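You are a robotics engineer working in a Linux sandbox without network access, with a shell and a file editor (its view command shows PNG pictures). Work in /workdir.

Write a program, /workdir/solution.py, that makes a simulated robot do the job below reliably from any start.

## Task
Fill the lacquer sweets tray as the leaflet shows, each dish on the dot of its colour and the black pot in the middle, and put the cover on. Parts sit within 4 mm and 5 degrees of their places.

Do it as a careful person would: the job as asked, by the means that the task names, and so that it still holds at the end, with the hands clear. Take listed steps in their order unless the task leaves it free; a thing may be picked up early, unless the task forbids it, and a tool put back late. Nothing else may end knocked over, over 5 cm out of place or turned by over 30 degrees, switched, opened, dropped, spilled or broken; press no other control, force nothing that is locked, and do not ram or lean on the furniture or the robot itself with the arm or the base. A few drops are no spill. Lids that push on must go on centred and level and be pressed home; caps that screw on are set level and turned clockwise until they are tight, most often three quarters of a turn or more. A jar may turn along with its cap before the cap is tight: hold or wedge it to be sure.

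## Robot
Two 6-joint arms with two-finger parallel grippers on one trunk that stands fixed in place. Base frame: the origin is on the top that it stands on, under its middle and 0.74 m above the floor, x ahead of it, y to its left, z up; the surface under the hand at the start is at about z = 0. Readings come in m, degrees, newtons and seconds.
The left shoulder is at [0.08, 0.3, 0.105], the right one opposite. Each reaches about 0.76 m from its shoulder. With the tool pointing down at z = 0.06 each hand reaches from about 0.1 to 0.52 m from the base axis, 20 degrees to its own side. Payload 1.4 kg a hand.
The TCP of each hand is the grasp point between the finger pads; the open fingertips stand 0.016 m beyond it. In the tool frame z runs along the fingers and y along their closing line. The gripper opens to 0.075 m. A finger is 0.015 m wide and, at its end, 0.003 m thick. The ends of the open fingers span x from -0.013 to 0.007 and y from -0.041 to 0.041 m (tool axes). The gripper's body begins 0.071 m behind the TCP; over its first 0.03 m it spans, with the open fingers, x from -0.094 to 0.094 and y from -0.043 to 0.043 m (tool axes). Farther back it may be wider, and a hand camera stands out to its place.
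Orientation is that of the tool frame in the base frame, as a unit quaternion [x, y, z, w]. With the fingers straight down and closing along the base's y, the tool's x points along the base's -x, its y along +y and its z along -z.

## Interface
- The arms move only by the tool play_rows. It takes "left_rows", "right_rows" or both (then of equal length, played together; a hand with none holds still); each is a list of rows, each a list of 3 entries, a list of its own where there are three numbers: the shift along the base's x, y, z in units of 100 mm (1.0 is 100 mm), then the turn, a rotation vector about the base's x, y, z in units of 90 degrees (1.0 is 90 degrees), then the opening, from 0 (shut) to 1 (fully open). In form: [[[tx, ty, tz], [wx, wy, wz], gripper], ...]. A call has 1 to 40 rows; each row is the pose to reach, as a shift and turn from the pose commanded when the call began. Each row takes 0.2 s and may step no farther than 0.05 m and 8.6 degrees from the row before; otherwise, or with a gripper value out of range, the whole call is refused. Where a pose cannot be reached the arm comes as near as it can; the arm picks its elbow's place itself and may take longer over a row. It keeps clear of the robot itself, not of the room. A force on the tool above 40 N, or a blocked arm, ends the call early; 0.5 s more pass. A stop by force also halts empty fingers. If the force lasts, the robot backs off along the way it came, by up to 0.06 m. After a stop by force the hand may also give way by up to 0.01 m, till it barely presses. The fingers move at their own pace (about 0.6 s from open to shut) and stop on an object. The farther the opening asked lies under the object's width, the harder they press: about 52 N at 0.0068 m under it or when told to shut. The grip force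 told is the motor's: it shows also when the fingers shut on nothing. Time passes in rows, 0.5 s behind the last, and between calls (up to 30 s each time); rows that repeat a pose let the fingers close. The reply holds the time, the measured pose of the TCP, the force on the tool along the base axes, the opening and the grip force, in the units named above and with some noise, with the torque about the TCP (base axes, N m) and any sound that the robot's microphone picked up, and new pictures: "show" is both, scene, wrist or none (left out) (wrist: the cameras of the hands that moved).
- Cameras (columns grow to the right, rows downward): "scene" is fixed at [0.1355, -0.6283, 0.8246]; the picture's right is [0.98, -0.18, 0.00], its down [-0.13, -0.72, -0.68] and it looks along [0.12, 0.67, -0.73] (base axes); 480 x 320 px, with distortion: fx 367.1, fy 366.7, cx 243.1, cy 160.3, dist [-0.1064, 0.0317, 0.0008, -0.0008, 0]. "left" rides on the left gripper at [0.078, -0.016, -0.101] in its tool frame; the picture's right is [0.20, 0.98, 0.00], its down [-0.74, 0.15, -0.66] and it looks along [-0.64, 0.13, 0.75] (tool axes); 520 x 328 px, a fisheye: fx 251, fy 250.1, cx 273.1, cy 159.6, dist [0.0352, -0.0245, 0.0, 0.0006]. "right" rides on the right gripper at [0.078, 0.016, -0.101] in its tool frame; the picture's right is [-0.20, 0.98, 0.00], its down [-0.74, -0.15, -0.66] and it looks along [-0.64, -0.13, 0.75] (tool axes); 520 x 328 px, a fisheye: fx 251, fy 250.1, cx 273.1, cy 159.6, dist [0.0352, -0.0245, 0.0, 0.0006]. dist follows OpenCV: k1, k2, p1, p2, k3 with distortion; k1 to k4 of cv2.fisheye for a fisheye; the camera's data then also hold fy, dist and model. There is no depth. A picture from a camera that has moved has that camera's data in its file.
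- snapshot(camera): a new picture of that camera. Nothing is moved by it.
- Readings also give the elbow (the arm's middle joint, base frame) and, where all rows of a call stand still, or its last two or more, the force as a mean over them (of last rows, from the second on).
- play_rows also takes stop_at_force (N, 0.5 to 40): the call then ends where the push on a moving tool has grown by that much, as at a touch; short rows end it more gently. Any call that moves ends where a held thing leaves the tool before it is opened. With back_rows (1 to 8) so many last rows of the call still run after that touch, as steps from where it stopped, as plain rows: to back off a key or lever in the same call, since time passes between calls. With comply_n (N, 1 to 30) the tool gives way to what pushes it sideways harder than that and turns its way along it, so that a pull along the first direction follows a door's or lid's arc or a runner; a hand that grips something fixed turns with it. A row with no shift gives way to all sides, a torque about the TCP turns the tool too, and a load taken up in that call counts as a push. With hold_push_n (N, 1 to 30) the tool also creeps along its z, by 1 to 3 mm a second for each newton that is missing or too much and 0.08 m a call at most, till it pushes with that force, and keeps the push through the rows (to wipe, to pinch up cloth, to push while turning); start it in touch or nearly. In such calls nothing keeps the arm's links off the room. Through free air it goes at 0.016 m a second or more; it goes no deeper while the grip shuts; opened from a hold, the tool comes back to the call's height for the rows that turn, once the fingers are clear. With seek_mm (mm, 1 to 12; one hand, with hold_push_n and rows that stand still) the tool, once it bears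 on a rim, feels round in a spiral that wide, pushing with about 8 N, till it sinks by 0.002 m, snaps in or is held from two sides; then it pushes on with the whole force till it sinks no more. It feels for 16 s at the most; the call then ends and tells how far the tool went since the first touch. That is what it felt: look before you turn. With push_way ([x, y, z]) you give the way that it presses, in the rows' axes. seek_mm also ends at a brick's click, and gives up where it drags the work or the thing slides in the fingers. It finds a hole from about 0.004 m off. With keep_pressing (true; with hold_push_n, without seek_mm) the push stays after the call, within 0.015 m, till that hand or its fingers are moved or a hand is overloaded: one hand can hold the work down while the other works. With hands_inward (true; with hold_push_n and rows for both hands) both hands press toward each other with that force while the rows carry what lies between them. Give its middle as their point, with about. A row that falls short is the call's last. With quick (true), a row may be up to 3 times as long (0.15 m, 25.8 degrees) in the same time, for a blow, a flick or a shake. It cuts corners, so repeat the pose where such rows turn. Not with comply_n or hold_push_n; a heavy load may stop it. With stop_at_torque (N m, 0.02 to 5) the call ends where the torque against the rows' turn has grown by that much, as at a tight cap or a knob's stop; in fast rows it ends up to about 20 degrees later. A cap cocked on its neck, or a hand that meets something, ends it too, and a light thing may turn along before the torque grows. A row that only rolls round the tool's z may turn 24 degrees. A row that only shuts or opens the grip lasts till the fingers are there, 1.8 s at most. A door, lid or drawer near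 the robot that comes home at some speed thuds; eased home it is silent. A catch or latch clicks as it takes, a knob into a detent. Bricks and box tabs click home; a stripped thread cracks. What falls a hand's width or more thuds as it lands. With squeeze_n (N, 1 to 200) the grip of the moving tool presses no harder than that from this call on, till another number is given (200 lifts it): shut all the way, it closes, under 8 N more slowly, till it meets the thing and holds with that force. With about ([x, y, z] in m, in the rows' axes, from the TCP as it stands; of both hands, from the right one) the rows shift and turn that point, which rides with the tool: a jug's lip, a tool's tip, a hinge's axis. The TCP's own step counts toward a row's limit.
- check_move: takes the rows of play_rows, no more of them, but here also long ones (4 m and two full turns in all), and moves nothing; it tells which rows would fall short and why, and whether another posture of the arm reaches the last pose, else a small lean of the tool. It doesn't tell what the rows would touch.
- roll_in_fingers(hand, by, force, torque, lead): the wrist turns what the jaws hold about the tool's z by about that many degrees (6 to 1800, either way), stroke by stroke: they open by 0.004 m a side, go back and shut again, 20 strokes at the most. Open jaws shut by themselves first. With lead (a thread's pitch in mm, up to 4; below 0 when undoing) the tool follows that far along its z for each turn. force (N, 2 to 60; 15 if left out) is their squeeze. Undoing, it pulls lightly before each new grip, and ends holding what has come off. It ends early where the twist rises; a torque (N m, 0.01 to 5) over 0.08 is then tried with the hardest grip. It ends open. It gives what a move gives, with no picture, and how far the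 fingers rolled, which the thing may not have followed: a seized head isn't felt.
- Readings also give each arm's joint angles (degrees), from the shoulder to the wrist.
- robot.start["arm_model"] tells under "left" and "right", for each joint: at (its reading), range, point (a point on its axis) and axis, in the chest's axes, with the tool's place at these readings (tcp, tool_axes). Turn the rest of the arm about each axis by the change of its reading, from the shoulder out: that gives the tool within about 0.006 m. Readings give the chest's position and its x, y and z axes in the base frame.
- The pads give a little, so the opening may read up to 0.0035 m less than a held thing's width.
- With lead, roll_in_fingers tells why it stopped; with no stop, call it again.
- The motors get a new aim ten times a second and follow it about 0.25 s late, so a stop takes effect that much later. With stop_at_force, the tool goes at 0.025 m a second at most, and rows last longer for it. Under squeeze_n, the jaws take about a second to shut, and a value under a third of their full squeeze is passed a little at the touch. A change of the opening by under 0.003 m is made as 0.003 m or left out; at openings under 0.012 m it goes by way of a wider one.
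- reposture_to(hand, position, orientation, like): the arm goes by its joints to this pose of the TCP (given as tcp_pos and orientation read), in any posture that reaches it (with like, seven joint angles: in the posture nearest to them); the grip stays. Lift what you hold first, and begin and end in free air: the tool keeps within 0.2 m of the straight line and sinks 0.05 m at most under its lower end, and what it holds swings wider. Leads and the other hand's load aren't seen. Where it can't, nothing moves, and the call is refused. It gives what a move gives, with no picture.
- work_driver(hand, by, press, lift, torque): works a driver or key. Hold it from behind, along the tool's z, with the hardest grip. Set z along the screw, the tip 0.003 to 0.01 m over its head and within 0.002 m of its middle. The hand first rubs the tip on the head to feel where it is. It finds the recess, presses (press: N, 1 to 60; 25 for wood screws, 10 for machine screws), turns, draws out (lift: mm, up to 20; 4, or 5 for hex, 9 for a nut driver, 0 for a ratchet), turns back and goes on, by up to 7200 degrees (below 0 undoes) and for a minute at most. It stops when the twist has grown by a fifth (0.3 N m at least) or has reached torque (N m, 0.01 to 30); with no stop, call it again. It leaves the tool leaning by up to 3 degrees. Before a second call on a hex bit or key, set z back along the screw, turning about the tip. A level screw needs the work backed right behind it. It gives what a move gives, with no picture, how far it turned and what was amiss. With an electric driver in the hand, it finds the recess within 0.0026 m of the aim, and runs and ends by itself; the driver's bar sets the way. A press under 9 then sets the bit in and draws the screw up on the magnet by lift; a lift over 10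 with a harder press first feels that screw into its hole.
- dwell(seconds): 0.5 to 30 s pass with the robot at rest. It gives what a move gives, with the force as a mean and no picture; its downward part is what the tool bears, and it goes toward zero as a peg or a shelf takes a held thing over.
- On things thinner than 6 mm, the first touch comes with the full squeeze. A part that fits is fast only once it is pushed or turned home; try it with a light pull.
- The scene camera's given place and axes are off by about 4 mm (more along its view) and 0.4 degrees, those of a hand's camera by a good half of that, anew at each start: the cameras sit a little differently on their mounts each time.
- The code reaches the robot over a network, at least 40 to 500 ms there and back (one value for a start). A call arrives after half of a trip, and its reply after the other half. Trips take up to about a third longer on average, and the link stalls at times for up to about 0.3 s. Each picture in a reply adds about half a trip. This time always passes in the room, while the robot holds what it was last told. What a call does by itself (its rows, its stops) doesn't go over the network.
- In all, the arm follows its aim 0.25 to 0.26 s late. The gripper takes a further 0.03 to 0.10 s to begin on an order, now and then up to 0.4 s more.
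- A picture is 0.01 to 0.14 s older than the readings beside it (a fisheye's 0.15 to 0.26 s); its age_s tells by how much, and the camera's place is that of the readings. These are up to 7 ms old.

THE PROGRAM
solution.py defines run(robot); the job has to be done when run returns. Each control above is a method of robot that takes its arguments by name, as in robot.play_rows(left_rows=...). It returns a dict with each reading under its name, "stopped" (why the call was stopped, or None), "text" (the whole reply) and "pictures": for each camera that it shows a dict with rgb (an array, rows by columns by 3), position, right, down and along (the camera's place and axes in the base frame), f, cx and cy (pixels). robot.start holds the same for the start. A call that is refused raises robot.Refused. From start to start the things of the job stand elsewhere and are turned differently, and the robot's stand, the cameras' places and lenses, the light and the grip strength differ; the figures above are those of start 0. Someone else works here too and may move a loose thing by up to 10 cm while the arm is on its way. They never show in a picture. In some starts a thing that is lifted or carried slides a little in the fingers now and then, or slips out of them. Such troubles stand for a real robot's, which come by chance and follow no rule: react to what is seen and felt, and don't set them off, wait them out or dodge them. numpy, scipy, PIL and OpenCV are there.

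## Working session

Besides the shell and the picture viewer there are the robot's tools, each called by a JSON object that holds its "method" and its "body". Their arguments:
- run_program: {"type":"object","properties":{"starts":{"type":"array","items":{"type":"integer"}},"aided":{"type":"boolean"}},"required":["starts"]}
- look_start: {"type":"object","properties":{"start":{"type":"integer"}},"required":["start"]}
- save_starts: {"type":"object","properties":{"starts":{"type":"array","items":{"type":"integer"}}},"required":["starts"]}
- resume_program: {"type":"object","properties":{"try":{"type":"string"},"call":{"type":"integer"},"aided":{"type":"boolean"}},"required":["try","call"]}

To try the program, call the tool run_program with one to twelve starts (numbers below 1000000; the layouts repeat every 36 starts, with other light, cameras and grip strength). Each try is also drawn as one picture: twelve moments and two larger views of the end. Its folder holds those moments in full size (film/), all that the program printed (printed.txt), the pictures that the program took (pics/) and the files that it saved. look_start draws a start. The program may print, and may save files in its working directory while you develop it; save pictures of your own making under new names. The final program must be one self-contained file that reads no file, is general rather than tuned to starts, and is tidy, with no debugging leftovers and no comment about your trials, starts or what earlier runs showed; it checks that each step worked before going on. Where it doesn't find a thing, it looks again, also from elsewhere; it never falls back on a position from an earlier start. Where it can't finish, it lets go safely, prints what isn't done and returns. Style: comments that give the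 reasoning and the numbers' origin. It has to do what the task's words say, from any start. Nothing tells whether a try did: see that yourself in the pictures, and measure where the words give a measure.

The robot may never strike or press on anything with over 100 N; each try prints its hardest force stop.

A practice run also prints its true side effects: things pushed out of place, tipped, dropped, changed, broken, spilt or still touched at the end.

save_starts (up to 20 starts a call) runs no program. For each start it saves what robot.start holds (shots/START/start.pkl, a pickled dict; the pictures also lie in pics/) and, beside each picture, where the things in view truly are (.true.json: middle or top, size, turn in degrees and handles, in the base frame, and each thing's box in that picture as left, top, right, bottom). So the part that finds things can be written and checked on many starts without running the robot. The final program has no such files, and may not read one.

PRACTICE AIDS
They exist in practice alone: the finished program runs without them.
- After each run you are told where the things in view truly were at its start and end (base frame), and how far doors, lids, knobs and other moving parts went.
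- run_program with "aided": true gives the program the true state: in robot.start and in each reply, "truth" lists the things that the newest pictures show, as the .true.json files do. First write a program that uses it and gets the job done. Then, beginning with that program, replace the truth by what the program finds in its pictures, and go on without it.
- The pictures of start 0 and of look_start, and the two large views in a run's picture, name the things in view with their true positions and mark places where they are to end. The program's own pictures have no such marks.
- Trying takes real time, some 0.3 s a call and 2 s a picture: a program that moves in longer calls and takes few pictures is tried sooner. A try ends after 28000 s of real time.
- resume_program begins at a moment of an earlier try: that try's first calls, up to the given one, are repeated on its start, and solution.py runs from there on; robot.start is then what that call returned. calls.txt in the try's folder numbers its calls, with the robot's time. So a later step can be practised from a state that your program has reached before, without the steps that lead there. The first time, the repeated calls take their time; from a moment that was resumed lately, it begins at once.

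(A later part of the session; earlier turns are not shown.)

```bash
cd /workdir && cat parts/70_plan.py
```

```text
# ---------------------------------------------------------------- planning

# The mast between the arms, which leans back from its socket, and each arm's base plate and column.
FIXTURES = [prism(hexagon(0.055), 0, 0.09),
            Solid([*at_height(hexagon(0.03), 0.09), *at_height(hexagon(0.03) - [0.13, 0], 0.6)])]
for _x, _y, _ in map(foot, HANDS):
    FIXTURES += [box((_x - 0.04, _x + 0.04), (_y - 0.10, _y + 0.10), (0, 0.02)),
                 prism(hexagon(0.035) + [_x, _y], 0, 0.10)]
# The robot refuses to bring the fingers within about a centimetre of these, as check_move shows.
BASES = [box((x - 0.03, x + 0.03), (y - 0.10, y + 0.10), (0, 0.08)) for x, y, _ in map(foot, HANDS)]

EMPTY_FLOOR = 0.11  # empty fingers travel above the tallest loose thing, the cover's knob
SHAFT = 0.036       # the last of the way down lies between dishes, and has to be level
RELAY_COST = 3.0    # setting a part down for a new grip counts as much as a grip tilted by 35 degrees
CORNER_COST = 12.0  # a pinch across a corner comes after all other ways


class Grip:
    """The ways to hold a part: tool poses in its frame, each with a cost that grows with its tilt.

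    The fingers reach only `depth` below the top, so that they stay some millimetres above the
    tray's rim (for a dish), the dishes (for the pot) or the flange under the cover's knob.
    They come down the z axis of `frame`, and the part is set on the table in the pose `stance`."""

    def __init__(self, top, depth, width, opening, turns, easy_tilt=20, frame=np.eye(4), stance=np.eye(4)):
        self.top, self.width, self.opening, self.frame, self.stance = top, width, opening, frame, stance
        self.release = width + 0.010
        pad, poses, costs = skin(finger(0, 1), 0.002), [], []
        for tilt in np.arange(-45, 46, 5) * DEG:
            points = apply(DOWN @ rot_y(tilt), pad)
            lowest = points[:, 2].min()
            touching = points[points[:, 2] < lowest + depth, 0]
            centred = shift(-(touching.min() + touching.max()) / 2, 0, top - depth - lowest)
            for turn in np.arange(turns) * 2 * np.pi / turns:
                poses.append(frame @ rot_z(turn) @ centred @ DOWN @ rot_y(tilt))
                costs.append((tilt / (easy_tilt * DEG)) ** 2)
        self.poses, self.costs = np.array(poses), np.array(costs)

    def clear_of(self, arm, T, tool, height):
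        """A tool pose, drawn back till the fingers are this high over the top of the part at T."""
        base = T @ self.frame
        return base @ arm.raised(inv(base) @ tool, self.top + height)


def righting_grips(shape):
    """Grips for a part that lies on a wall or on its lid. It is put down on an edge, leaning 15
    degrees past its balance, and so sinks from its wall onto its bottom, or from its lid onto a wall."""
    moments = cv2.moments(shape.outline.astype(np.float32) * 1000)
    centre = np.r_[np.array([moments["m10"], moments["m01"]]) / moments["m00"] / 1000, shape.height / 2]
    corners, walls = shape.solids[0].corners - centre, [normal for _, _, normal in sides(shape.outline)]
    for wall, under, onto, tilt in [(wall, wall, -UP, 90) for wall in walls] + [(walls[0], UP, walls[0], 180)]:
        axes = np.c_[np.cross(onto, under), -onto, -under]
        low, high = (corners @ axes).min(0), (corners @ axes).max(0)
        frame = shift(*centre + axes @ [0, (low[1] + high[1]) / 2, low[2]])
        frame[:3, :3] = axes
        lean = np.arctan2(-low[1], -low[2]) + 15 * DEG
        stance = to_pose(np.r_[np.cross(UP, wall) * (tilt * DEG - lean), 0, 0, 0])
        stance[:3, 3] = -stance[:3, :3] @ centre - (corners @ stance[2, :3]).min() * UP
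        _, width, top = high - low
        yield Grip(top, 0.3 * top, width, FULL_OPENING, 2, frame=frame, stance=stance)


def corner_grip(bearing):
    """A pinch across a corner of a dish, for a relay when its parallel walls cannot be reached.
    It holds by friction alone, and worse the more the pads' edges hang over the dish's wide side:
    in an upright hand they do so by 10 degrees on the camera's side and by 47 on the other."""
    grip = Grip(DISH_TOP, 0.014, 0.054, FULL_OPENING, 2, frame=rot_z(bearing) @ shift(0.020))
    across, _, forth = (inv(grip.frame) @ grip.poses)[:, 0, :3].T
    overhang = np.where(across < 0, 10, 47) + np.arcsin(forth) / DEG
    grip.costs += CORNER_COST + (np.maximum(overhang, 0) / 12) ** 2
    return grip


GRIPS = dict.fromkeys(DOTS, Grip(DISH_TOP, 0.017, 0.056, FULL_OPENING, 2))  # by its two parallel walls
GRIPS["pot"] = Grip(POT_TOP, 0.016, 0.050, 0.070, 6)
GRIPS["cover"] = Grip(KNOB_TOP, 0.018, 0.026, 0.050, 12, easy_tilt=12)  # a tilted hand sees less through it
RIGHTING = dict.fromkeys(DOTS, list(righting_grips(SHAPES["red"])))
RIGHTING.update(pot=list(righting_grips(SHAPES["pot"])), cover=[])
CORNER_GRIPS = [corner_grip(angle * DEG) for angle in (-90, 30, 150)]

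# Where a true grip is not to be had, the hand may lean sideways (degrees) or stand beside the part
# (metres across the jaws), since closing jaws put that right; or it may grip off the part's middle.
DEVIATIONS = np.array([(lean, 0, 0) for lean in (0, -5, 5, -10, 10, -15, 15)]
                      + [(0, x, y) for x in (0, -0.007, 0.007) for y in (0, -0.006, 0.006) if x or y])


class Planner:
    """Chooses arms, grips, places to set a part down, and ways between them."""

    def __init__(self, world, arms):
        self.world, self.arms = world, arms

    def clearance(self, points, skip):
        """The least distance of each set of points from the fixtures and the known things."""
        least = np.min([solid.distance(points).min(-1) for solid in FIXTURES], axis=0)
        for name in self.world.known():
            if name != skip:
                local = apply(inv(self.world.pose(name)), points)
                for solid in SHAPES[name].solids:
                    least = np.minimum(least, solid.distance(local).min(-1))
        return least

    def body_room(self, poses, skip):
        points = apply(poses, BODY)
        return np.minimum(self.clearance(points, skip), points[..., 2].min(-1))

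    def strain(self, arm, poses, margin=2 * DEG):
        """A cost for coming near the joints' limits; infinite within the margin."""
        slack = arm.slack(poses)
        return np.where(slack < margin, np.inf, 1.5 * ramp(slack, 10 * DEG, 0) ** 2)

    def crowding(self, arm, poses, opening, name, cost, margin=0.0015):
        """Add to each finite cost one for the hand's coming near other things."""
        cost, possible = cost.copy(), np.isfinite(cost)
        if possible.any():
            fingers = self.clearance(apply(poses[possible], finger_points(opening)), name)
            room = np.minimum(fingers, self.body_room(poses[possible], name) / 4)
            blocked = (room < margin) | [arm.meets_itself(T) for T in poses[possible]]
            cost[possible] += np.where(blocked, np.inf, ramp(room, 0.005, 0))
            jaws = apply(poses[possible], finger_points(FULL_OPENING))
            for base in BASES:
                cost[possible] += 30 * ramp(base.distance(jaws).min(-1), 0.018, -0.012)
        return cost

    def seats(self, name):
        tray, turns = self.world.whereabouts("tray"), SHAPES[name].turns
        return np.array([tray @ seat(name) @ rot_z(2 * np.pi * k / turns) for k in range(turns)])

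    def seat_costs(self, arm, name, grasps, leeway=0):
        """The cost of seating a part, by grasp and by turn of the part. A plan keeps margins from
        the joints' limits and the neighbours; `leeway` gives them up once the part is in hand."""
        poses, margin = self.seats(name) @ grasps[:, None], (2 - leeway) * DEG
        cost = np.maximum(self.strain(arm, poses, margin), self.strain(arm, shift(z=SHAFT) @ poses, margin))
        return self.crowding(arm, poses, GRIPS[name].release, name, cost, 0.0015 * (1 - leeway))

    def spots(self, name):
        """Free places on the table, each with the cost of seating the part from there."""
        shape, grip = SHAPES[name], GRIPS[name]
        places = np.array([(x, y, 0) for x in np.arange(0.17, 0.52, 0.025) for y in np.arange(-0.45, 0.46, 0.025)])
        circle = at_height(hexagon(shape.radius), 0.005)
        room = self.clearance(places[:, None] + np.vstack([circle, circle / 2]), name)
        yaws = np.arange(0, 360 / shape.turns, 20) * DEG
        free = room > 0.02
        spots = to_pose([(0, 0, yaw, *place) for place in places[free] for yaw in yaws] or np.zeros((0, 6)))
        onward = np.full(len(spots), np.inf)
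        for arm in self.arms:
            costs = grip.costs + self.seat_costs(arm, name, grip.poses).min(1)
            for grasp, cost in zip(grip.poses[np.isfinite(costs)], costs[np.isfinite(costs)]):
                onward = np.minimum(onward, cost + self.strain(arm, spots @ grasp, 4 * DEG))
        onward += np.repeat(ramp(room[free], 0.07, 0.02), len(yaws))
        return spots[np.isfinite(onward)], onward[np.isfinite(onward)]

    def grip_for(self, name):
        """The kind of grip that comes at a part from above, however it lies."""
        T = self.world.pose(name)
        return max([GRIPS[name], *RIGHTING[name]], key=lambda grip: (T @ grip.frame)[2, 2] + 0.1 * (grip is GRIPS[name]))

    def picks(self, name, grip, tried, relay=None):
        """The ways to pick a part up, for seating it directly or for a relay by these spots: cost,
        arm, kind of grip, opening, the tool's pose (part's frame) and the grasp that results."""
        found, (lean, off_middle, aside) = [], DEVIATIONS.T
        grasps = grip.poses[:, None] @ np.array([shift(x) for x in off_middle])
        picks = grasps @ np.array([shift(y=y) @ rot_x(angle * DEG) for angle, y in zip(lean, aside)])
        poses = self.world.pose(name) @ picks
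        on_middle = name == "cover" or grip in CORNER_GRIPS
        awkward = (lean / 4) ** 2 + 4 * (aside != 0) + np.where(off_middle, np.inf if on_middle else 3, 0)
        for arm in self.arms:
            cost = grip.costs[:, None] + awkward + self.strain(arm, poses)
            for i in np.flatnonzero(np.isfinite(cost).any(1)):
                if relay is None:
                    cost[i] += self.seat_costs(arm, name, grip.poses[i:i + 1]).min()
                else:
                    spots, onward = relay
                    strain = self.strain(arm, spots @ grip.stance @ grip.poses[i], 4 * DEG)
                    cost[i] += RELAY_COST + (strain + onward).min(initial=np.inf)
            for hand, failed in tried:  # try another way than one that has just failed
                alike = np.linalg.norm(to_vector(inv(failed) @ grip.poses)[:, :3], axis=1) < 8 * DEG
                cost[alike] += 2 * (hand == arm.hand)
            # A narrower opening fits between things, but leaves less room for error.
            for opening, risk in ((grip.opening, 0), (grip.release, np.where(aside, np.inf, 1 + (lean / 2) ** 2))):
                total = self.crowding(arm, poses, opening, name, cost + risk)
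                found += [(total[i, k], arm, grip, opening, picks[i, k], grasps[i, k])
                          for i, k in np.argwhere(np.isfinite(total))]
        return found

    def options(self, name, tried):
        """The picks, best first. The dearer kinds take long to work out and are often not needed."""
        grip, queue = self.grip_for(name), []

        def cheaper_than(limit):
            queue.sort(key=lambda option: option[0])
            while queue and queue[0][0] < limit:
                yield queue.pop(0)[1:]

        if grip is GRIPS[name]:
            queue += self.picks(name, grip, tried)
        yield from cheaper_than(RELAY_COST)
        relay = self.spots(name)
        queue += self.picks(name, grip, tried, relay)
        yield from cheaper_than(RELAY_COST + CORNER_COST)
        if grip is GRIPS["red"]:
            for corner in CORNER_GRIPS:
                queue += self.picks(name, corner, tried, relay)
        yield from cheaper_than(np.inf)

    def spot_for(self, arm):
        """Where to set down a part that cannot be seated as it is held."""
        spots, cost = self.spots(arm.held)
        poses = spots @ arm.grip.stance @ arm.grasp()
        cost = cost + self.strain(arm, poses) + 3 * np.linalg.norm(spots[:, :3, 3] - arm.tool()[:3, 3], axis=1)
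        best = np.argsort(cost)[:400]
        cost = self.crowding(arm, poses[best], arm.grip.opening, arm.held, cost[best])
        if not np.isfinite(cost).any():
            raise Setback("no free place to set the part down")
        return spots[best[cost.argmin()]]

    def floor(self, arm, poses):
        """How high a way has to keep. A load goes no higher than it must, but it allows for things
        near the way having been moved into it, and for missing things, which may be anywhere."""
        if arm.held is None:
            return EMPTY_FLOOR
        floor, reach = 0.055, SHAPES[arm.held].radius + 0.10
        for name in set(SHAPES) - {"leaflet", arm.held}:
            T = self.world.pose(name)
            for solid in SHAPES[name].solids:
                corners = apply(shift(z=FLOOR) if T is None else T, solid.corners)
                if T is None or np.linalg.norm(poses[:, None, :2, 3] - corners[:, :2], axis=-1).min() < reach:
                    floor = max(floor, corners[:, 2].max() + 0.018)
        return floor

    def way(self, arm, goal):
        """Up, across and down. The way across bends in or out where the leaflet or the mast is near.
        None if there is no clear way."""
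        start = arm.tool()
        a, b = to_polar(arm.hand, start), to_polar(arm.hand, goal)
        steps = np.linspace(0, 1, 2 + int((np.abs(b - a) / [0.04, 0.015, 0.015, 0.06, 0.06, 0.06]).max()))
        best, most, ends = None, -np.inf, 0.0
        for bend in (0, -0.05, 0.05, -0.10, 0.10, -0.18):
            across = np.array([from_polar(arm.hand, *(a + s * (b - a) + [0, bend * np.sin(np.pi * s), 0, 0, 0, 0]))
                               for s in steps])
            across = arm.raised(across, self.floor(arm, across))
            try:
                up, across, down = map(arm.within_reach, (line(start, across[0]), across, line(across[-1], goal)))
            except Setback:
                continue
            room = np.minimum(self.body_room(across, None), self.clearance(apply(across, arm.load()), None))
            if room.min() > most:
                best, most, ends = [*up, *across, *down], room.min(), min(room[0], room[-1])
                if most > min(0.015, ends) - 0.002:
                    break
        return best if most > min(0, ends - 0.002) else None
```

```bash
cd /workdir && cat parts/50_arm.py parts/40_estimate.py
```

```text
# ---------------------------------------------------------------- moving

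FULL_OPENING = 0.075


class Setback(Exception):
    """A step did not go as planned; the job looks again and plans anew."""


def gap(A, B):
    """Distance and angle between two poses."""
    v = to_vector(inv(A) @ B)
    return np.linalg.norm(v[3:]), np.linalg.norm(v[:3])


def line(A, B):
    """Closely spaced poses along the straight way from A to B."""
    v = to_vector(inv(A) @ B)
    count = int(max(np.linalg.norm(v[3:]) / 0.008, np.linalg.norm(v[:3]) / (2 * DEG))) + 1
    return list(A @ to_pose(np.outer(np.arange(1, count + 1) / count, v)))


def skin(solid, step):
    """Points all over a solid's surface, for testing clearances."""
    hull, points = ConvexHull(solid.corners), [solid.corners]
    for a, b, c in solid.corners[hull.simplices]:
        for start, end in zip(*(np.linspace(a, d, 2 + int(np.ptp([a, b, c], axis=0).max() / step)) for d in (b, c))):
            points.append(np.linspace(start, end, 2 + int(np.linalg.norm(end - start) / step)))
    points = np.vstack(points)
    return points[np.unique((points / step).round() + 0.0, axis=0, return_index=True)[1]]


# The gripper's body with its camera, and the wrist behind it (tool frame).
BODY = np.vstack([skin(box((-0.094, 0.100), (-0.046, 0.046), (-0.115, -0.071)), 0.02),
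                  skin(box((-0.085, -0.005), (-0.04, 0.04), (-0.27, -0.115)), 0.04)])
FINGER = skin(finger(0, 1), 0.008)


def finger_points(width):
    one = FINGER + [0, width / 2, 0]
    return np.vstack([one, one * [1, -1, 1]])


class Arm:
    """One arm, addressed in true poses: the estimated joint offsets are taken out of every command."""

    def __init__(self, robot, hand, estimate):
        self.robot, self.hand, self.estimate = robot, hand, estimate
        self.opening = FULL_OPENING
        self.held = None          # name of the part in the fingers
        self.grip = None          # the kind of grip that it is held by
        self.held_seen = None     # its pose in the camera's frame
        self.held_pattern = None  # the texture of its top when that pose was measured
        self.trim = np.zeros(6)   # what friction and load need on top of the command
        self.read(robot.start)
        self.command = read_pose(robot.start, hand)
        self.adrift = True        # whether `command` is only a guess from the readings

    def read(self, reply):
        self.q = joints(self.hand, read_pose(reply, self.hand))
        self.width, self.posture = reply[self.hand + "_grip_width"], list(reply[self.hand + "_joint angles"])

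    def anchor(self):
        """Rows count from the commanded pose, which is known exactly only after an absolute move."""
        if self.adrift:
            quaternion = Rotation.from_matrix(self.command[:3, :3]).as_quat()
            self.read(self.robot.reposture_to(hand=self.hand, position=self.command[:3, 3].tolist(),
                                              orientation=quaternion.tolist(), like=self.posture))
            self.adrift = False

    def has_dropped(self):
        """Jaws that have closed much farther than the pads can give have lost their part."""
        return self.held is not None and self.width < 0.7 * self.grip.width

    def tool(self):
        return self.estimate.tool(self.hand, self.q)

    def grasp(self):
        """The tool's pose in the frame of the part that it holds."""
        return inv(self.estimate.mount(self.hand) @ self.held_seen)

    def load(self):
        """Points on the fingers and on what they hold (tool frame)."""
        points = finger_points(max(self.opening, self.width))
        if self.held is None:
            return points
        return np.vstack([points, apply(inv(self.grasp()), skin(SHAPES[self.held].solids[0], 0.02))])

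    def slack(self, T):
        """How far the tightest joint stays inside its range at each of these poses, both as it
        is read and as it truly stands; with the arm stretched these differ by ten degrees or more."""
        q = np.array([self.estimate.readings(self.hand, T), joints(self.hand, T)])
        return np.minimum(q - LOWEST, HIGHEST - q).min(axis=(0, -1))

    def meets_itself(self, T):
        """Whether the robot would stop short of this pose to keep the gripper off either arm's column
        or the camera off the upper arm. The distances are those at which check_move objects."""
        other_foot = foot(self.hand)[:2] * [1, -1]
        if np.linalg.norm(apply(T, BODY)[:, :2] - other_foot, axis=1).min() < 0.08:
            return True
        camera, *jaws = apply(T, np.array([[0.087, -0.017 * SIDE[self.hand], -0.118],
                                           [-0.025, 0.017, -0.05], [-0.025, -0.017, -0.05]]))
        if np.linalg.norm((camera - foot(self.hand))[:2]) > 0.3:
            return False
        off_arm = apply(inv(links(self.hand, joints(self.hand, T))[0]), camera[None])[0]
        return np.hypot(*off_arm[:2]) < 0.060 or min(np.hypot(*(p - foot(self.hand))[:2]) for p in jaws) < 0.122

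    def raised(self, poses, floor):
        """The poses, lifted where needed to keep the fingers and their load above the floor."""
        poses = np.array(poses)
        poses[..., 2, 3] += np.maximum(floor - apply(poses, self.load())[..., 2].min(-1), 0)
        return poses

    def within_reach(self, poses):
        """The poses, with the fingers swung away from the arm's foot as little as it takes: that is
        how the wrist's short pitch range reaches high or far. No pose gets lower by it."""
        load, angles, out = self.load(), np.arange(46) * DEG, []
        for T in poses:
            bearing = to_polar(self.hand, T)[0]
            leaned = to_pose(np.outer(angles, [np.sin(bearing), -np.cos(bearing), 0, 0, 0, 0])) @ T
            lowest = (leaned[:, 2, :3] @ load.T).min(1)
            leaned[:, :3, 3] = T[:3, 3] + np.outer(np.maximum(lowest[0] - lowest, 0), UP)
            slack = self.slack(leaned)
            if slack.max() < -2 * DEG:
                raise Setback("a pose is out of reach")
            out.append(leaned[np.minimum(slack, 0).argmax()])
        return np.array(out)

    def move(self, goal, **options):
        """Go straight to a pose nearby."""
        return self.play(self.within_reach(line(self.tool(), goal)), **options)

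    def aim(self, T):
        """The pose to command for a true pose."""
        return forward(self.hand, self.estimate.readings(self.hand, T) + self.trim)

    def rows(self, aims, opening):
        rows, turn = [], np.zeros(3)
        for T in aims:
            short = to_vector(T @ inv(self.command))[:3]
            turn = min(short, short - 2 * np.pi * unit(short), key=lambda v: np.linalg.norm(v - turn))
            rows.append([(10 * (T[:3, 3] - self.command[:3, 3])).tolist(), (turn / (90 * DEG)).tolist(),
                         opening / FULL_OPENING])
        return {self.hand + "_rows": rows}

    def would_fall_short(self, way, opening):
        aims = [self.aim(way[i]) for i in np.linspace(0, len(way) - 1, 30).astype(int)]
        return any("fall short" in key for key in self.robot.check_move(**self.rows(aims, opening)))

    def play(self, poses, pace=0.03, pause=2, **options):
        """Follow closely spaced true poses at `pace` metres a row; tell why it stopped, if it did."""
        aims = [self.command]
        for T in poses:
            aims += line(aims[-1], self.aim(T))
        rows = [self.command]
        for aim, following in zip(aims[1:], aims[2:]):
            distance, angle = gap(rows[-1], following)
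            if distance > pace or angle > min(8, 270 * pace) * DEG:
                rows.append(aim)
        rows = rows[1:] + [aims[-1]] * (1 + pause)
        for first in range(0, len(rows), 40):
            batch = rows[first:first + 40]
            reply = self.robot.play_rows(**self.rows(batch, self.opening), **options)
            self.read(reply)
            self.command = batch[-1]
            stopped = reply["stopped"] or next((key for key in reply if "out of reach" in key), "")
            if stopped:  # the arm is then told to stay about where it is
                self.command, self.trim, self.adrift = read_pose(reply, self.hand), np.zeros(6), True
            if self.held is not None and "left the tool" in stopped or self.has_dropped():
                raise Setback("it slipped out of the fingers")
            if stopped:
                return stopped
        return None

    def settle(self, goal, tolerance, tries=3):
        """Friction leaves the arm a millimetre or two short: aim beyond until the readings agree."""
        goal = self.within_reach([goal])[0]
        for _ in range(tries):
            distance, angle = gap(self.tool(), goal)
            if distance < tolerance and angle < tolerance / 0.07:
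                break
            error = self.estimate.readings(self.hand, goal) - self.q
            self.trim = np.clip(self.trim + 0.8 * error, -2 * DEG, 2 * DEG)
            self.play([goal], pause=1)

    def set_opening(self, width, **options):
        self.opening = min(width, FULL_OPENING)
        self.play([], pause=6 if width == 0 else 3, **options)

    def look(self):
        """A picture from the hand. A held part shows in it unchanged unless it has moved in the
        fingers; then, and for a fresh grip, it is measured anew."""
        view = View(self.robot.snapshot(camera=self.hand)["pictures"][self.hand])
        view.hand, view.q = self.hand, joints(self.hand, view.read @ inv(self.estimate.mounts[self.hand]))
        self.q = view.q
        self.estimate.arrive(self.hand, view.q)
        view.pose = self.estimate.camera(self.hand, view.q)
        view.open[view.rays[..., 1] > 0.36] = 0  # the gripper's body
        view.classify()
        tool, fresh = inv(self.estimate.mount(self.hand)), self.held_pattern is None
        moved = self.held is not None and (fresh or not view.still_shows(self.held_pattern))
        if moved:
            fit = fit_in_hand(view, self.held, tool, self.width, self.held_seen, fresh)
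            if fit.support > 0.3:
                self.held_seen = fit.pose
        for solid in Jaws(self.width).screens:
            view.open[view.mask(solid, tool, 4)] = 0
        if self.held is not None:
            shape = SHAPES[self.held]
            covered = np.any([view.mask(solid, self.held_seen, 2) for solid in shape.masks], axis=0)
            if moved:
                top = view.mask(prism(0.95 * shape.outline, shape.height - 0.001, shape.height), self.held_seen, 0)
                self.held_pattern = view.texture() * view.open * covered * top
            view.carried = [(shape, self.held_seen)]
            view.open[covered] = 0
        return view


# ---------------------------------------------------------------- where things truly are


class Estimate:
    """Kalman filter over the arms' errors and the places of the things that lie flat on the table.

    The joint readings are off by some degrees, so every fitted part also calibrates the arm that
    saw it. Per arm the state holds constant joint offsets, offsets that hold only near the present
    posture (play and sag), and the camera's slip on its mount; per part x, y and yaw."""

    STEADY = np.array([0.6, 0.7, 0.7, 2.6, 2.0, 2.8]) * DEG
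    PASSING = np.array([0.25, 0.35, 0.35, 0.35, 0.3, 0.3]) * DEG
    SLOTS = {name: 36 + 3 * i for i, name in enumerate(STEPS + ["tray"])}

    def __init__(self, start):
        poses = {hand: read_pose(start, hand) for hand in HANDS}
        self.mounts = {hand: inv(poses[hand]) @ View(start["pictures"][hand]).read for hand in HANDS}
        self.homes = {hand: joints(hand, poses[hand]) for hand in HANDS}
        arm = np.r_[self.STEADY, self.PASSING, spread(0.25, 0.25, 1.5, 1.5)]
        self.x = np.zeros(36 + 3 * len(self.SLOTS))
        self.P = np.diag(np.r_[arm, arm, np.ones(3 * len(self.SLOTS))] ** 2)
        self.posture = dict(self.homes)

    def offsets(self, hand, x=None):
        i, x = 18 * HANDS.index(hand), self.x if x is None else x
        return x[i:i + 6] + x[i + 6:i + 12]

    def mount(self, hand, x=None):
        i, x = 18 * HANDS.index(hand), self.x if x is None else x
        return self.mounts[hand] @ to_pose(x[i + 12:i + 18])

    def zero(self, hand, x=None):
        """The arms are zeroed at home: there the steady offsets turn the tool but do not move it."""
        i, x, home = 18 * HANDS.index(hand), self.x if x is None else x, self.homes[hand]
        return shift(*(forward(hand, home) - forward(hand, home + x[i:i + 6]))[:3, 3])

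    def tool(self, hand, q, x=None):
        """The true pose that goes with these joint readings."""
        return self.zero(hand, x) @ forward(hand, q + self.offsets(hand, x))

    def readings(self, hand, T):
        """The joint readings that go with these true poses."""
        return joints(hand, inv(self.zero(hand)) @ T) - self.offsets(hand)

    def camera(self, hand, q, x=None):
        return self.tool(hand, q, x) @ self.mount(hand, x)

    def part(self, name, x=None):
        i, x = self.SLOTS[name], self.x if x is None else x
        return shift(x[i], x[i + 1]) @ rot_z(x[i + 2])

    def arrive(self, hand, q):
        """The farther the arm has moved, the less of its passing error stays."""
        kept = 0.9 * np.exp(-np.abs(q - self.posture[hand]).max() / (50 * DEG))
        self.posture[hand] = q
        rows = 18 * HANDS.index(hand) + np.arange(6, 12)
        self.x[rows] *= kept
        self.P[rows] *= kept
        self.P[:, rows] *= kept
        self.P[rows, rows] += (1 - kept ** 2) * self.PASSING ** 2

    def put(self, name, T):
        """Start a part afresh at about this pose."""
        rows = self.SLOTS[name] + np.arange(3)
        self.x[rows] = T[0, 3], T[1, 3], yaw_of(T)
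        self.P[rows], self.P[:, rows] = 0, 0
        self.P[rows, rows] = 0.05 ** 2, 0.05 ** 2, 0.3 ** 2

    def loosen(self, name):
        """Allow for a part having been nudged."""
        rows = self.SLOTS[name] + np.arange(3)
        self.P[rows, rows] += 0.002 ** 2, 0.002 ** 2, DEG ** 2

    def observe(self, name, hand, q, fit):
        """Take in a fit, unless it contradicts the state; tell whether it was taken."""
        noise = 4 * np.linalg.inv(fit.information + np.eye(6)) + np.diag(spread(0.4, 0.2, 0.3, 0.4) ** 2)
        if name != "tray":  # small parts give their distance less surely
            sight = unit(inv(fit.pose)[:3, 3])
            noise[3:, 3:] += np.outer(sight, sight) * (0.012 * np.linalg.norm(fit.pose[:3, 3])) ** 2
        seen = fit.pose @ nearest_turn(name, fit.pose, inv(self.camera(hand, q)) @ self.part(name))

        def miss(x):
            return to_vector(inv(seen) @ inv(self.camera(hand, q, x)) @ self.part(name, x))

        residual, H = miss(self.x), np.zeros((6, len(self.x)))
        for i in np.r_[18 * HANDS.index(hand) + np.arange(18), self.SLOTS[name] + np.arange(3)]:
            H[:, i] = (miss(self.x + 1e-5 * np.eye(len(self.x))[i]) - residual) / 1e-5
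        S = H @ self.P @ H.T + noise
        if residual @ np.linalg.solve(S, residual) > 30:  # six degrees of freedom
            return False
        gain = np.linalg.solve(S, H @ self.P).T
        self.x -= gain @ residual
        self.P -= gain @ S @ gain.T
        return True


def nearest_turn(name, T, goal):
    """The turn of a symmetric part that brings its pose T nearest to the goal."""
    period = 2 * np.pi / SHAPES[name].turns
    angle = yaw_of(inv(T) @ goal)
    return rot_z(angle - wrap(angle, period))
```

```bash
cd /workdir && cat parts/30_vision.py
```

```text
# ---------------------------------------------------------------- seeing

TABLE_LOW, TABLE_HIGH = np.array([-0.04, -0.72]), np.array([0.74, 0.72])  # where things can stand


def ramp(value, zero, one):
    return np.clip((value - zero) / (one - zero), 0, 1)


def pick(image, pixels):
    """The image's values at fractional pixel positions."""
    flat = pixels.reshape(-1, 2).astype(np.float32)
    grid = np.zeros((-(-len(flat) // 1024) * 1024, 2), np.float32)  # remap wants a modest 2-D grid
    grid[:len(flat)] = flat
    values = cv2.remap(image, grid.reshape(-1, 1024, 2), None, cv2.INTER_LINEAR)
    return values.reshape(len(grid), -1)[:len(flat)].reshape(pixels.shape[:-1] + image.shape[2:])


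def finger(width, sign):
    """One finger in the tool frame: a wedge that leans back toward the wrist's roll axis."""
    corners = [(0.007, 0, 0.016), (-0.003, 0, 0.016), (0.007, 0.003, 0.016), (-0.003, 0.003, 0.016),
               (-0.014, 0, 0.006), (0.022, 0, -0.071), (0.022, 0.019, -0.066),
               (-0.062, 0, -0.062), (-0.045, 0.030, -0.071)]
    return Solid([(x, sign * (width / 2 + y), z) for x, y, z in corners])


class Jaws:
    """Both fingers, as things that stand in the camera's way."""

    def __init__(self, width):
        self.screens = [finger(width, sign) for sign in (-1, 1)]


class View:
    """One picture, with the camera's pose and a map of how well each pixel matches each colour."""

    TABLE = np.array([100.0, 135.0, 105.0])  # the green top under neutral light
    RAYS = {}

    def __init__(self, picture):
        self.focus = np.array([picture["f"], picture["fy"]])
        self.centre = np.array([picture["cx"], picture["cy"]])
        self.lens, self.fisheye = np.array(picture["dist"], float), picture["model"] == "fisheye"
        axes = np.array([picture["right"], picture["down"], picture["along"]], float).T
        self.read = shift(*picture["position"])
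        self.read[:3, :3] = Rotation.from_matrix(axes).as_matrix()
        self.pose = self.read
        self.hand, self.q = None, None  # the arm that took it, and its joint readings
        self.carried = []               # shape and pose (camera frame) of a part in the fingers
        self.rgb = picture["rgb"].astype(np.float32)
        self.rays = self.pixel_rays()
        self.open = np.ones(self.rgb.shape[:2], np.float32)  # zero where the robot is in the way
        self.open[:3], self.open[-3:], self.open[:, :3], self.open[:, -3:] = 0, 0, 0, 0
        if self.fisheye:
            self.open[self.rays[..., 2] < np.cos(58 * DEG)] = 0  # the lens's dark border

    def project(self, points):
        """Pixels of points in the camera's frame."""
        k = self.lens
        if self.fisheye:
            radius = np.hypot(points[..., 0], points[..., 1]) + 1e-12
            angle = np.minimum(np.arctan2(radius, points[..., 2]), 1.5)
            s = angle * angle
            bent = angle * (1 + s * (k[0] + s * (k[1] + s * (k[2] + s * k[3]))))
            return points[..., :2] * (bent / radius)[..., None] * self.focus + self.centre
        flat = np.clip(points[..., :2] / np.maximum(points[..., 2:], 1e-3), -1.5, 1.5)
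        x, y, s = flat[..., 0], flat[..., 1], (flat ** 2).sum(-1)
        gain = 1 + s * (k[0] + s * (k[1] + s * k[4]))
        return np.stack([x * gain + 2 * k[2] * x * y + k[3] * (s + 2 * x * x),
                         y * gain + 2 * k[3] * x * y + k[2] * (s + 2 * y * y)], -1) * self.focus + self.centre

    def pixel_rays(self):
        key = (*self.focus, *self.centre, *self.lens)
        if key not in self.RAYS:
            height, width = self.rgb.shape[:2]
            pixels = np.dstack(np.meshgrid(np.arange(width), np.arange(height))).reshape(-1, 1, 2)
            K = np.array([[self.focus[0], 0, self.centre[0]], [0, self.focus[1], self.centre[1]], [0, 0, 1]])
            undistort = cv2.fisheye.undistortPoints if self.fisheye else cv2.undistortPoints
            flat = undistort(pixels.astype(float), K, self.lens).reshape(height, width, 2)
            self.RAYS[key] = unit(np.dstack([flat, np.ones((height, width))]))
        return self.RAYS[key]

    def ground(self, z):
        """Where each pixel's ray meets the level z."""
        rays = self.rays @ self.pose[:3, :3].T
        return self.pose[:2, 3] + rays[..., :2] * (self.pose[2, 3] - z) / np.maximum(-rays[..., 2:], 1e-3)

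    def mask(self, solid, T, grow):
        """Pixels covered by a solid at the pose T in the camera's frame."""
        corners = apply(T, solid.corners)
        t = np.linspace(0, 1, 7)[:, None, None, None]
        points = (corners[:, None] * t + corners[None] * (1 - t)).reshape(-1, 3)  # edges look curved
        points = points[points[:, 2] > 0.01]
        covered = np.zeros(self.open.shape, np.uint8)
        if len(points) > 2:
            hull = cv2.convexHull(self.project(points).round().astype(np.int32))
            cv2.fillConvexPoly(covered, hull, 1)
            if grow:
                cv2.polylines(covered, [hull], True, 1, 2 * grow)
        return covered > 0

    def classify(self):
        """Balance the colours on the table, then rate each pixel. Glare only adds white, so
        hue is trusted more than saturation or brightness."""
        smooth = cv2.GaussianBlur(self.rgb, (0, 0), 0.7)
        ground = self.ground(0)
        on_top = (np.abs(ground - [0.33, 0]) < [0.33, 0.65]).all(-1) & (self.open > 0)
        share = smooth / (smooth.sum(-1, keepdims=True) + 1)
        greenish = (on_top & (share[..., 1] > share[..., 0] + 0.02) & (share[..., 1] > share[..., 2] + 0.03)
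                    & (share[..., 0] > 0.24) & (smooth[..., 1] > 45))
        top = np.median(smooth[greenish], 0) if greenish.sum() > 500 else self.TABLE
        gain = (self.TABLE / top).astype(np.float32)
        self.image = smooth * gain
        hsv = cv2.cvtColor(cv2.GaussianBlur(self.rgb, (0, 0), 1.0) * gain, cv2.COLOR_RGB2HSV)
        hue, sat, value = hsv[..., 0], hsv[..., 1], hsv[..., 2] / self.TABLE[1]

        def near(centre, full, none):
            return ramp(np.abs(wrap(hue - centre, 360)), none, full)

        vivid = ramp(sat * value, 0.06, 0.13)
        maps = dict(
            red=near(357, 12, 22) * ramp(sat, 0.15, 0.40) * vivid,
            yellow=near(50, 9, 19) * ramp(sat, 0.25, 0.50) * vivid,
            green=near(140, 25, 40) * ramp(sat, 0.33, 0.52) * vivid,
            orange=near(23, 8, 16) * ramp(sat, 0.25, 0.50) * vivid,
            blue=near(213, 20, 40) * ramp(sat, 0.25, 0.50) * vivid,
            white=ramp(sat, 0.20, 0.10) * ramp(value, 0.35, 0.55),
            black=ramp(value, 0.45, 0.25) * ramp(sat * value, 0.16, 0.09),
            table=near(128, 25, 45) * ramp(sat, 0.06, 0.14) * ramp(sat, 0.52, 0.38) * ramp(value, 0.2, 0.35),
            gold=near(38, 14, 30) * ramp(sat, 0.25, 0.50) * vivid,
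            any=0 * value, light=np.log(value + 0.1))
        maps["none"] = 1 - np.maximum(maps["table"], maps["black"] * 0.5)
        self.maps = np.stack([maps[colour] for colour in COLOURS]).astype(np.float32)
        return self

    def rate(self, colour, pixels):
        """How well each pixel matches the colour that goes with it."""
        height, width = self.open.shape
        stacked = np.clip(pixels, 0, [width - 1, height - 1])
        stacked[..., 1] += colour * height
        return pick(self.maps.reshape(-1, width), stacked)

    def texture(self):
        """The picture's fine detail, evened out so that a change of light matters little."""
        grey = np.log(self.rgb + 20).mean(-1)
        detail = cv2.GaussianBlur(grey, (0, 0), 1) - cv2.GaussianBlur(grey, (0, 0), 3)
        return detail / np.sqrt(cv2.GaussianBlur(detail ** 2, (0, 0), 6) + 1e-4)

    def still_shows(self, pattern):
        """Whether a piece of an earlier picture's texture is still in its place, to within a pixel."""
        scores = cv2.matchTemplate(np.pad(self.texture(), 12), pattern, cv2.TM_CCORR)
        return scores[11:14, 11:14].max() >= max(scores.max(), 0.25 * (pattern ** 2).sum())

    def shows(self, points, others):
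        """Which points (in the camera's frame) are in the picture and not behind other things."""
        shows = pick(self.open, self.project(points)) > 0.99
        for shape, T in others:
            back = inv(T)
            for solid in shape.screens:  # slightly shrunk, so that nothing hides its own edges
                shows &= ~solid.hides(back[:3, 3], apply(back, points), -0.0003)
        return shows


def match(view, shape, poses):
    """How well a part at each of these poses (camera frame) explains the colours, from 0 to 1.
    Hidden points count as a little evidence against, so that nothing is found where it cannot be seen."""
    eyes = -np.einsum("nij,ni->nj", poses[:, :3, :3], poses[:, :3, 3])
    score = 1
    for samples in (shape.patches, shape.halo):
        pixels = view.project(apply(poses, samples["point"]))
        facing, rating = samples.facing(eyes), view.rate(samples["colour"], pixels)
        if samples is shape.halo:
            facing = facing > 0
            rating = 0.5 * (1 - rating) + 0.5 * view.rate(COLOURS.index("table"), pixels)
        weight, shown = facing * samples["weight"], pick(view.open, pixels)
        score = score * (weight * shown * rating).sum(1) / ((weight * (0.8 * shown + 0.2)).sum(1) + 1e-9)
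    return score


def search(view, shape, seeds, scatter, rng, rest=np.eye(4)):
    """Best pose near the seeds: keep the best, scatter copies of them ever less, and repeat.
    A part that is not upright is scattered in a frame in which it has the pose `rest`."""
    poses = np.array(seeds)
    twins = shape.twins if rest[2, 2] > 0.5 else [np.eye(4), rot_z(np.pi)]
    for narrowing in (1, 0.7, 0.5, 0.3, 0.2, 0.1):
        copies = poses[rng.integers(len(poses), size=max(500, 2 * len(poses)))]
        copies[::3] = copies[::3] @ rng.choice(twins, len(copies[::3]))
        copies = copies @ to_pose(rng.normal(size=(len(copies), 6)) * scatter * narrowing)
        poses = np.concatenate([poses, copies])
        scores = match(view, shape, poses @ rest)
        poses = poses[np.argsort(-scores)[:25]]
    return poses[0] @ rest, scores.max()


class Fit:
    """A pose in the camera's frame, its information matrix (part's frame), the share of the
    visible edges that the picture bears out, and their summed weight."""

    def __init__(self, pose, information, support, amount):
        self.pose, self.information, self.support, self.amount = pose, information, support, amount
        self.match = 0.0

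    def merit(self):
        """Colours and edges both have to agree, on enough of the part."""
        return self.match * self.support * min(1.0, self.amount / 40)


def visible_edges(view, group, T, others):
    """The edge points of a group that show: place, pixel, direction and normal in the picture
    (toward the side of known colour), colour and weight."""
    rows, screens = [], list(others) + [(shape, T @ place) for shape, place, _ in group]
    for shape, place, trust in group:
        edges, P = shape.edges, T @ place
        points, eye = apply(P, edges["point"]), inv(P)[:3, 3]
        facing = edges.facing(eye)
        keep = facing > 0.03
        keep[keep] = view.shows(points[keep], screens)
        pixels = view.project(points[keep])
        way, side = (view.project(points[keep] + 0.001 * edges[name][keep] @ P[:3, :3].T) - pixels
                     for name in ("way", "side"))
        normal = unit(way)[:, ::-1] * [1, -1]
        normal *= np.sign((normal * side).sum(1))[:, None]
        # Glossy walls seen at a grazing angle mirror their surroundings.
        weight = trust * edges["weight"][keep] * ramp(facing[keep], 0, 0.3)
        rows.append((apply(place, edges["point"][keep]), pixels, way, normal, edges["colour"][keep], weight))
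    return [np.concatenate(column) for column in zip(*rows)]


def colour_steps(view, pixels, way, normal, colour, reach):
    """Where along each normal the colour changes fastest, and how much each such step looks
    like the edge: it has to be clear and to have the part's colour on the right side, with
    another colour or a darker shade of it on the other. Where glare has bleached the part, it is
    enough that the table ends there. For black parts any step counts, and most one from the
    table to something darker."""
    offsets = np.arange(-reach - 2.5, reach + 2.6, 0.5)
    line = pixels[:, None] + offsets[:, None] * normal[:, None]
    profile = sum(pick(view.image, line + t * way[:, None]) for t in (-1, 0, 1)) / 3
    rating = view.rate(colour[:, None], line)
    light, table = (view.rate(COLOURS.index(name), line) for name in ("light", "table"))
    step = np.linalg.norm(profile[:, 5:-3] - profile[:, 3:-5], axis=-1)
    left, mid, right = step[:, :-2], step[:, 1:-1], step[:, 2:]
    peak = (mid >= left) & (mid > right)
    where = offsets[5:-5] + 0.25 * (left - right) / np.minimum(left - 2 * mid + right, -1e-6) * peak
    inside, outside = np.s_[:, 9:-1], np.s_[:, 1:-9]
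    lighter = light[inside] - light[outside]
    coloured = np.max([ramp(rating[inside] - rating[outside], 0.0, 0.35),
                       ramp(rating[inside], 0.2, 0.8) * ramp(lighter, 0.05, 0.25),
                       0.8 * ramp(table[outside] - table[inside], 0.2, 0.7)], axis=0)
    black = np.maximum(0.7, ramp(table[outside], 0.3, 0.8) * ramp(lighter, -0.1, -0.3))
    right_way = np.where(colour[:, None] == COLOURS.index("any"), black, coloured)
    return where, peak * ramp(mid, 2, 9) * (0.05 + 0.95 * right_way) * pick(view.open, line[:, 5:-5])


def fit_edges(view, group, start, prior, sigma, others=(), reaches=(8, 6, 4, 3, 2.5, 2.5)):
    """Fit a rigid group of (shape, pose in the group, weight) to the picture's edges.

    All colour steps within reach pull on an edge point, nearer ones more, and the reach shrinks
    as the pose settles. `prior` with `sigma` holds what the picture does not tell."""
    T = start
    for reach in reaches:
        points, pixels, way, normal, colour, weight = visible_edges(view, group, T, others)
        if len(points) < 12:
            return Fit(T, np.zeros((6, 6)), 0.0, 0.0)
        where, strength = colour_steps(view, pixels, way, normal, colour, reach)
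        moved = T @ to_pose(1e-4 * np.eye(6))
        slopes = ((view.project(apply(moved, points)) - pixels) * normal).sum(-1).T / 1e-4
        change, pull = np.zeros(6), np.diag(sigma ** -2.0)
        off_prior = to_vector(inv(prior) @ T)
        for width in np.linspace(reach / 2, reach / 3, 4):
            miss = where - (slopes @ change)[:, None]
            belief = strength * np.exp(-0.5 * (miss / width) ** 2)
            belief /= belief.sum(1, keepdims=True) + 0.15
            # Neighbouring points err together, so each counts as good to only 1.5 px.
            information = (slopes.T * weight * belief.sum(1)) @ slopes / 1.5 ** 2
            gradient = slopes.T @ (weight * (belief * where).sum(1)) / 1.5 ** 2
            change = np.linalg.solve(information + pull, gradient - pull @ off_prior)
        T = T @ to_pose(change)
    agrees = (strength * (np.abs(miss) < 1.2)).max(1)
    return Fit(T, information, (agrees * weight).sum() / weight.sum(), (agrees * weight).sum())


def fit_in_hand(view, name, tool, width, seen, fresh):
    """Fit a held part that was last at the pose `seen`; `tool` is the tool's pose (both in the
    camera's frame). A fresh grip lies within a millimetre or two of the plan. Later the part can
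    slide down between the pads, or swing about them if it is knocked. Rims in the background
    lend false edges, so the wilder of two poses is believed only if it explains clearly more."""
    up = (view.pose @ tool)[2, :3]
    pivot = tool @ rot_y(np.arctan2(up[0], up[2]))  # between the pads, with its z upward
    place = inv(pivot) @ seen
    jaws = [(Jaws(width + 0.008), tool)]  # set wide, so that the edges between them stay in sight
    twist = 4 if name == "cover" else 1.2 if fresh else 0.4  # the knob is round

    def best_of(drops, swings, swing, sideways, down):
        sigma = np.r_[np.array([twist, swing, twist]) * DEG, sideways, 0.0025 if fresh else 0.0004, down]
        starts = [pivot @ shift(z=-drop) @ rot_y(angle * DEG) for drop in drops for angle in swings]
        return max((fit_edges(view, [(SHAPES[name], place, 1.0)], start, start, sigma, jaws) for start in starts),
                   key=lambda fit: fit.support)

    best = best_of([0], [0], 1.2, 0.0015, 0.0015) if fresh else best_of([0.001, 0.005, 0.009, 0.013], [0], 2.5, 0.001, 0.003)
    if best.support < (0.45 if fresh else 0.8):
        knocked = best_of([-0.004, 0.004], [-22, -10, 0, 10, 22], 10, 0.005, 0.005)
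        if knocked.support > 1.2 * best.support + 0.03:
            best = knocked
    best.pose = best.pose @ place
    return best


def roughness(view, shape, T, z):
    """How mottled a part's end face at this height looks; None if too little of it shows."""
    points = np.vstack([at_height(share * shape.outline, z) for share in np.linspace(0.1, 0.75, 6)])
    points = np.vstack([points + t * (np.roll(points, 1, 0) - points) for t in np.linspace(0, 1, 6, endpoint=False)])
    pixels = view.project(apply(T, points))
    shows = pick(view.open, pixels) > 0.99
    if shows.mean() < 0.5:
        return None
    colours, flat = pick(view.image, pixels[shows]), np.c_[points[shows, :2], np.ones(shows.sum())]
    uneven = colours - flat @ np.linalg.lstsq(flat, colours, rcond=None)[0]
    return np.abs(uneven).mean() / (colours.mean() + 30)


def lid_outward(view, name, fit):
    """A part has the same outline either way up, but its lid shows sweets and its bottom is plain.
    Turn the fit over if need be; tell whether either face showed well enough to decide."""
    shape, eye = SHAPES[name], inv(fit.pose)[:3, 3]
    at_lid = eye[2] > shape.height
    if max(eye[2] - shape.height, -eye[2]) < 0.25 * np.linalg.norm(eye):
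        return False
    rough = roughness(view, shape, fit.pose, shape.height * at_lid)
    if rough is not None and (rough > 0.025) != at_lid:
        fit.pose = fit.pose @ shift(z=shape.height) @ rot_y(np.pi)
    return rough is not None


def blobs(view, name, ignore):
    """Likely places of a part: for each blob of its colour, the points of the table under it."""
    colour = {"pot": "black", "cover": "red", "tray": "red"}.get(name, name)
    shape = SHAPES[name]
    ground = view.ground(0.6 * shape.height)
    inside = ((ground > TABLE_LOW) & (ground < TABLE_HIGH)).all(-1)
    mask = (view.maps[COLOURS.index(colour)] > 0.5) & (view.open > 0) & inside & ~ignore
    joined = cv2.morphologyEx(mask.astype(np.uint8), cv2.MORPH_CLOSE, np.ones((5, 5), np.uint8))
    count, labels, stats, _ = cv2.connectedComponentsWithStats(joined)
    found = []
    for label in 1 + np.argsort(-stats[1:, cv2.CC_STAT_AREA])[:5]:
        points = ground[labels == label]
        if len(points) >= 15 and np.ptp(points, axis=0).max() > 0.6 * shape.radius:
            found.append(points)
    return found
```

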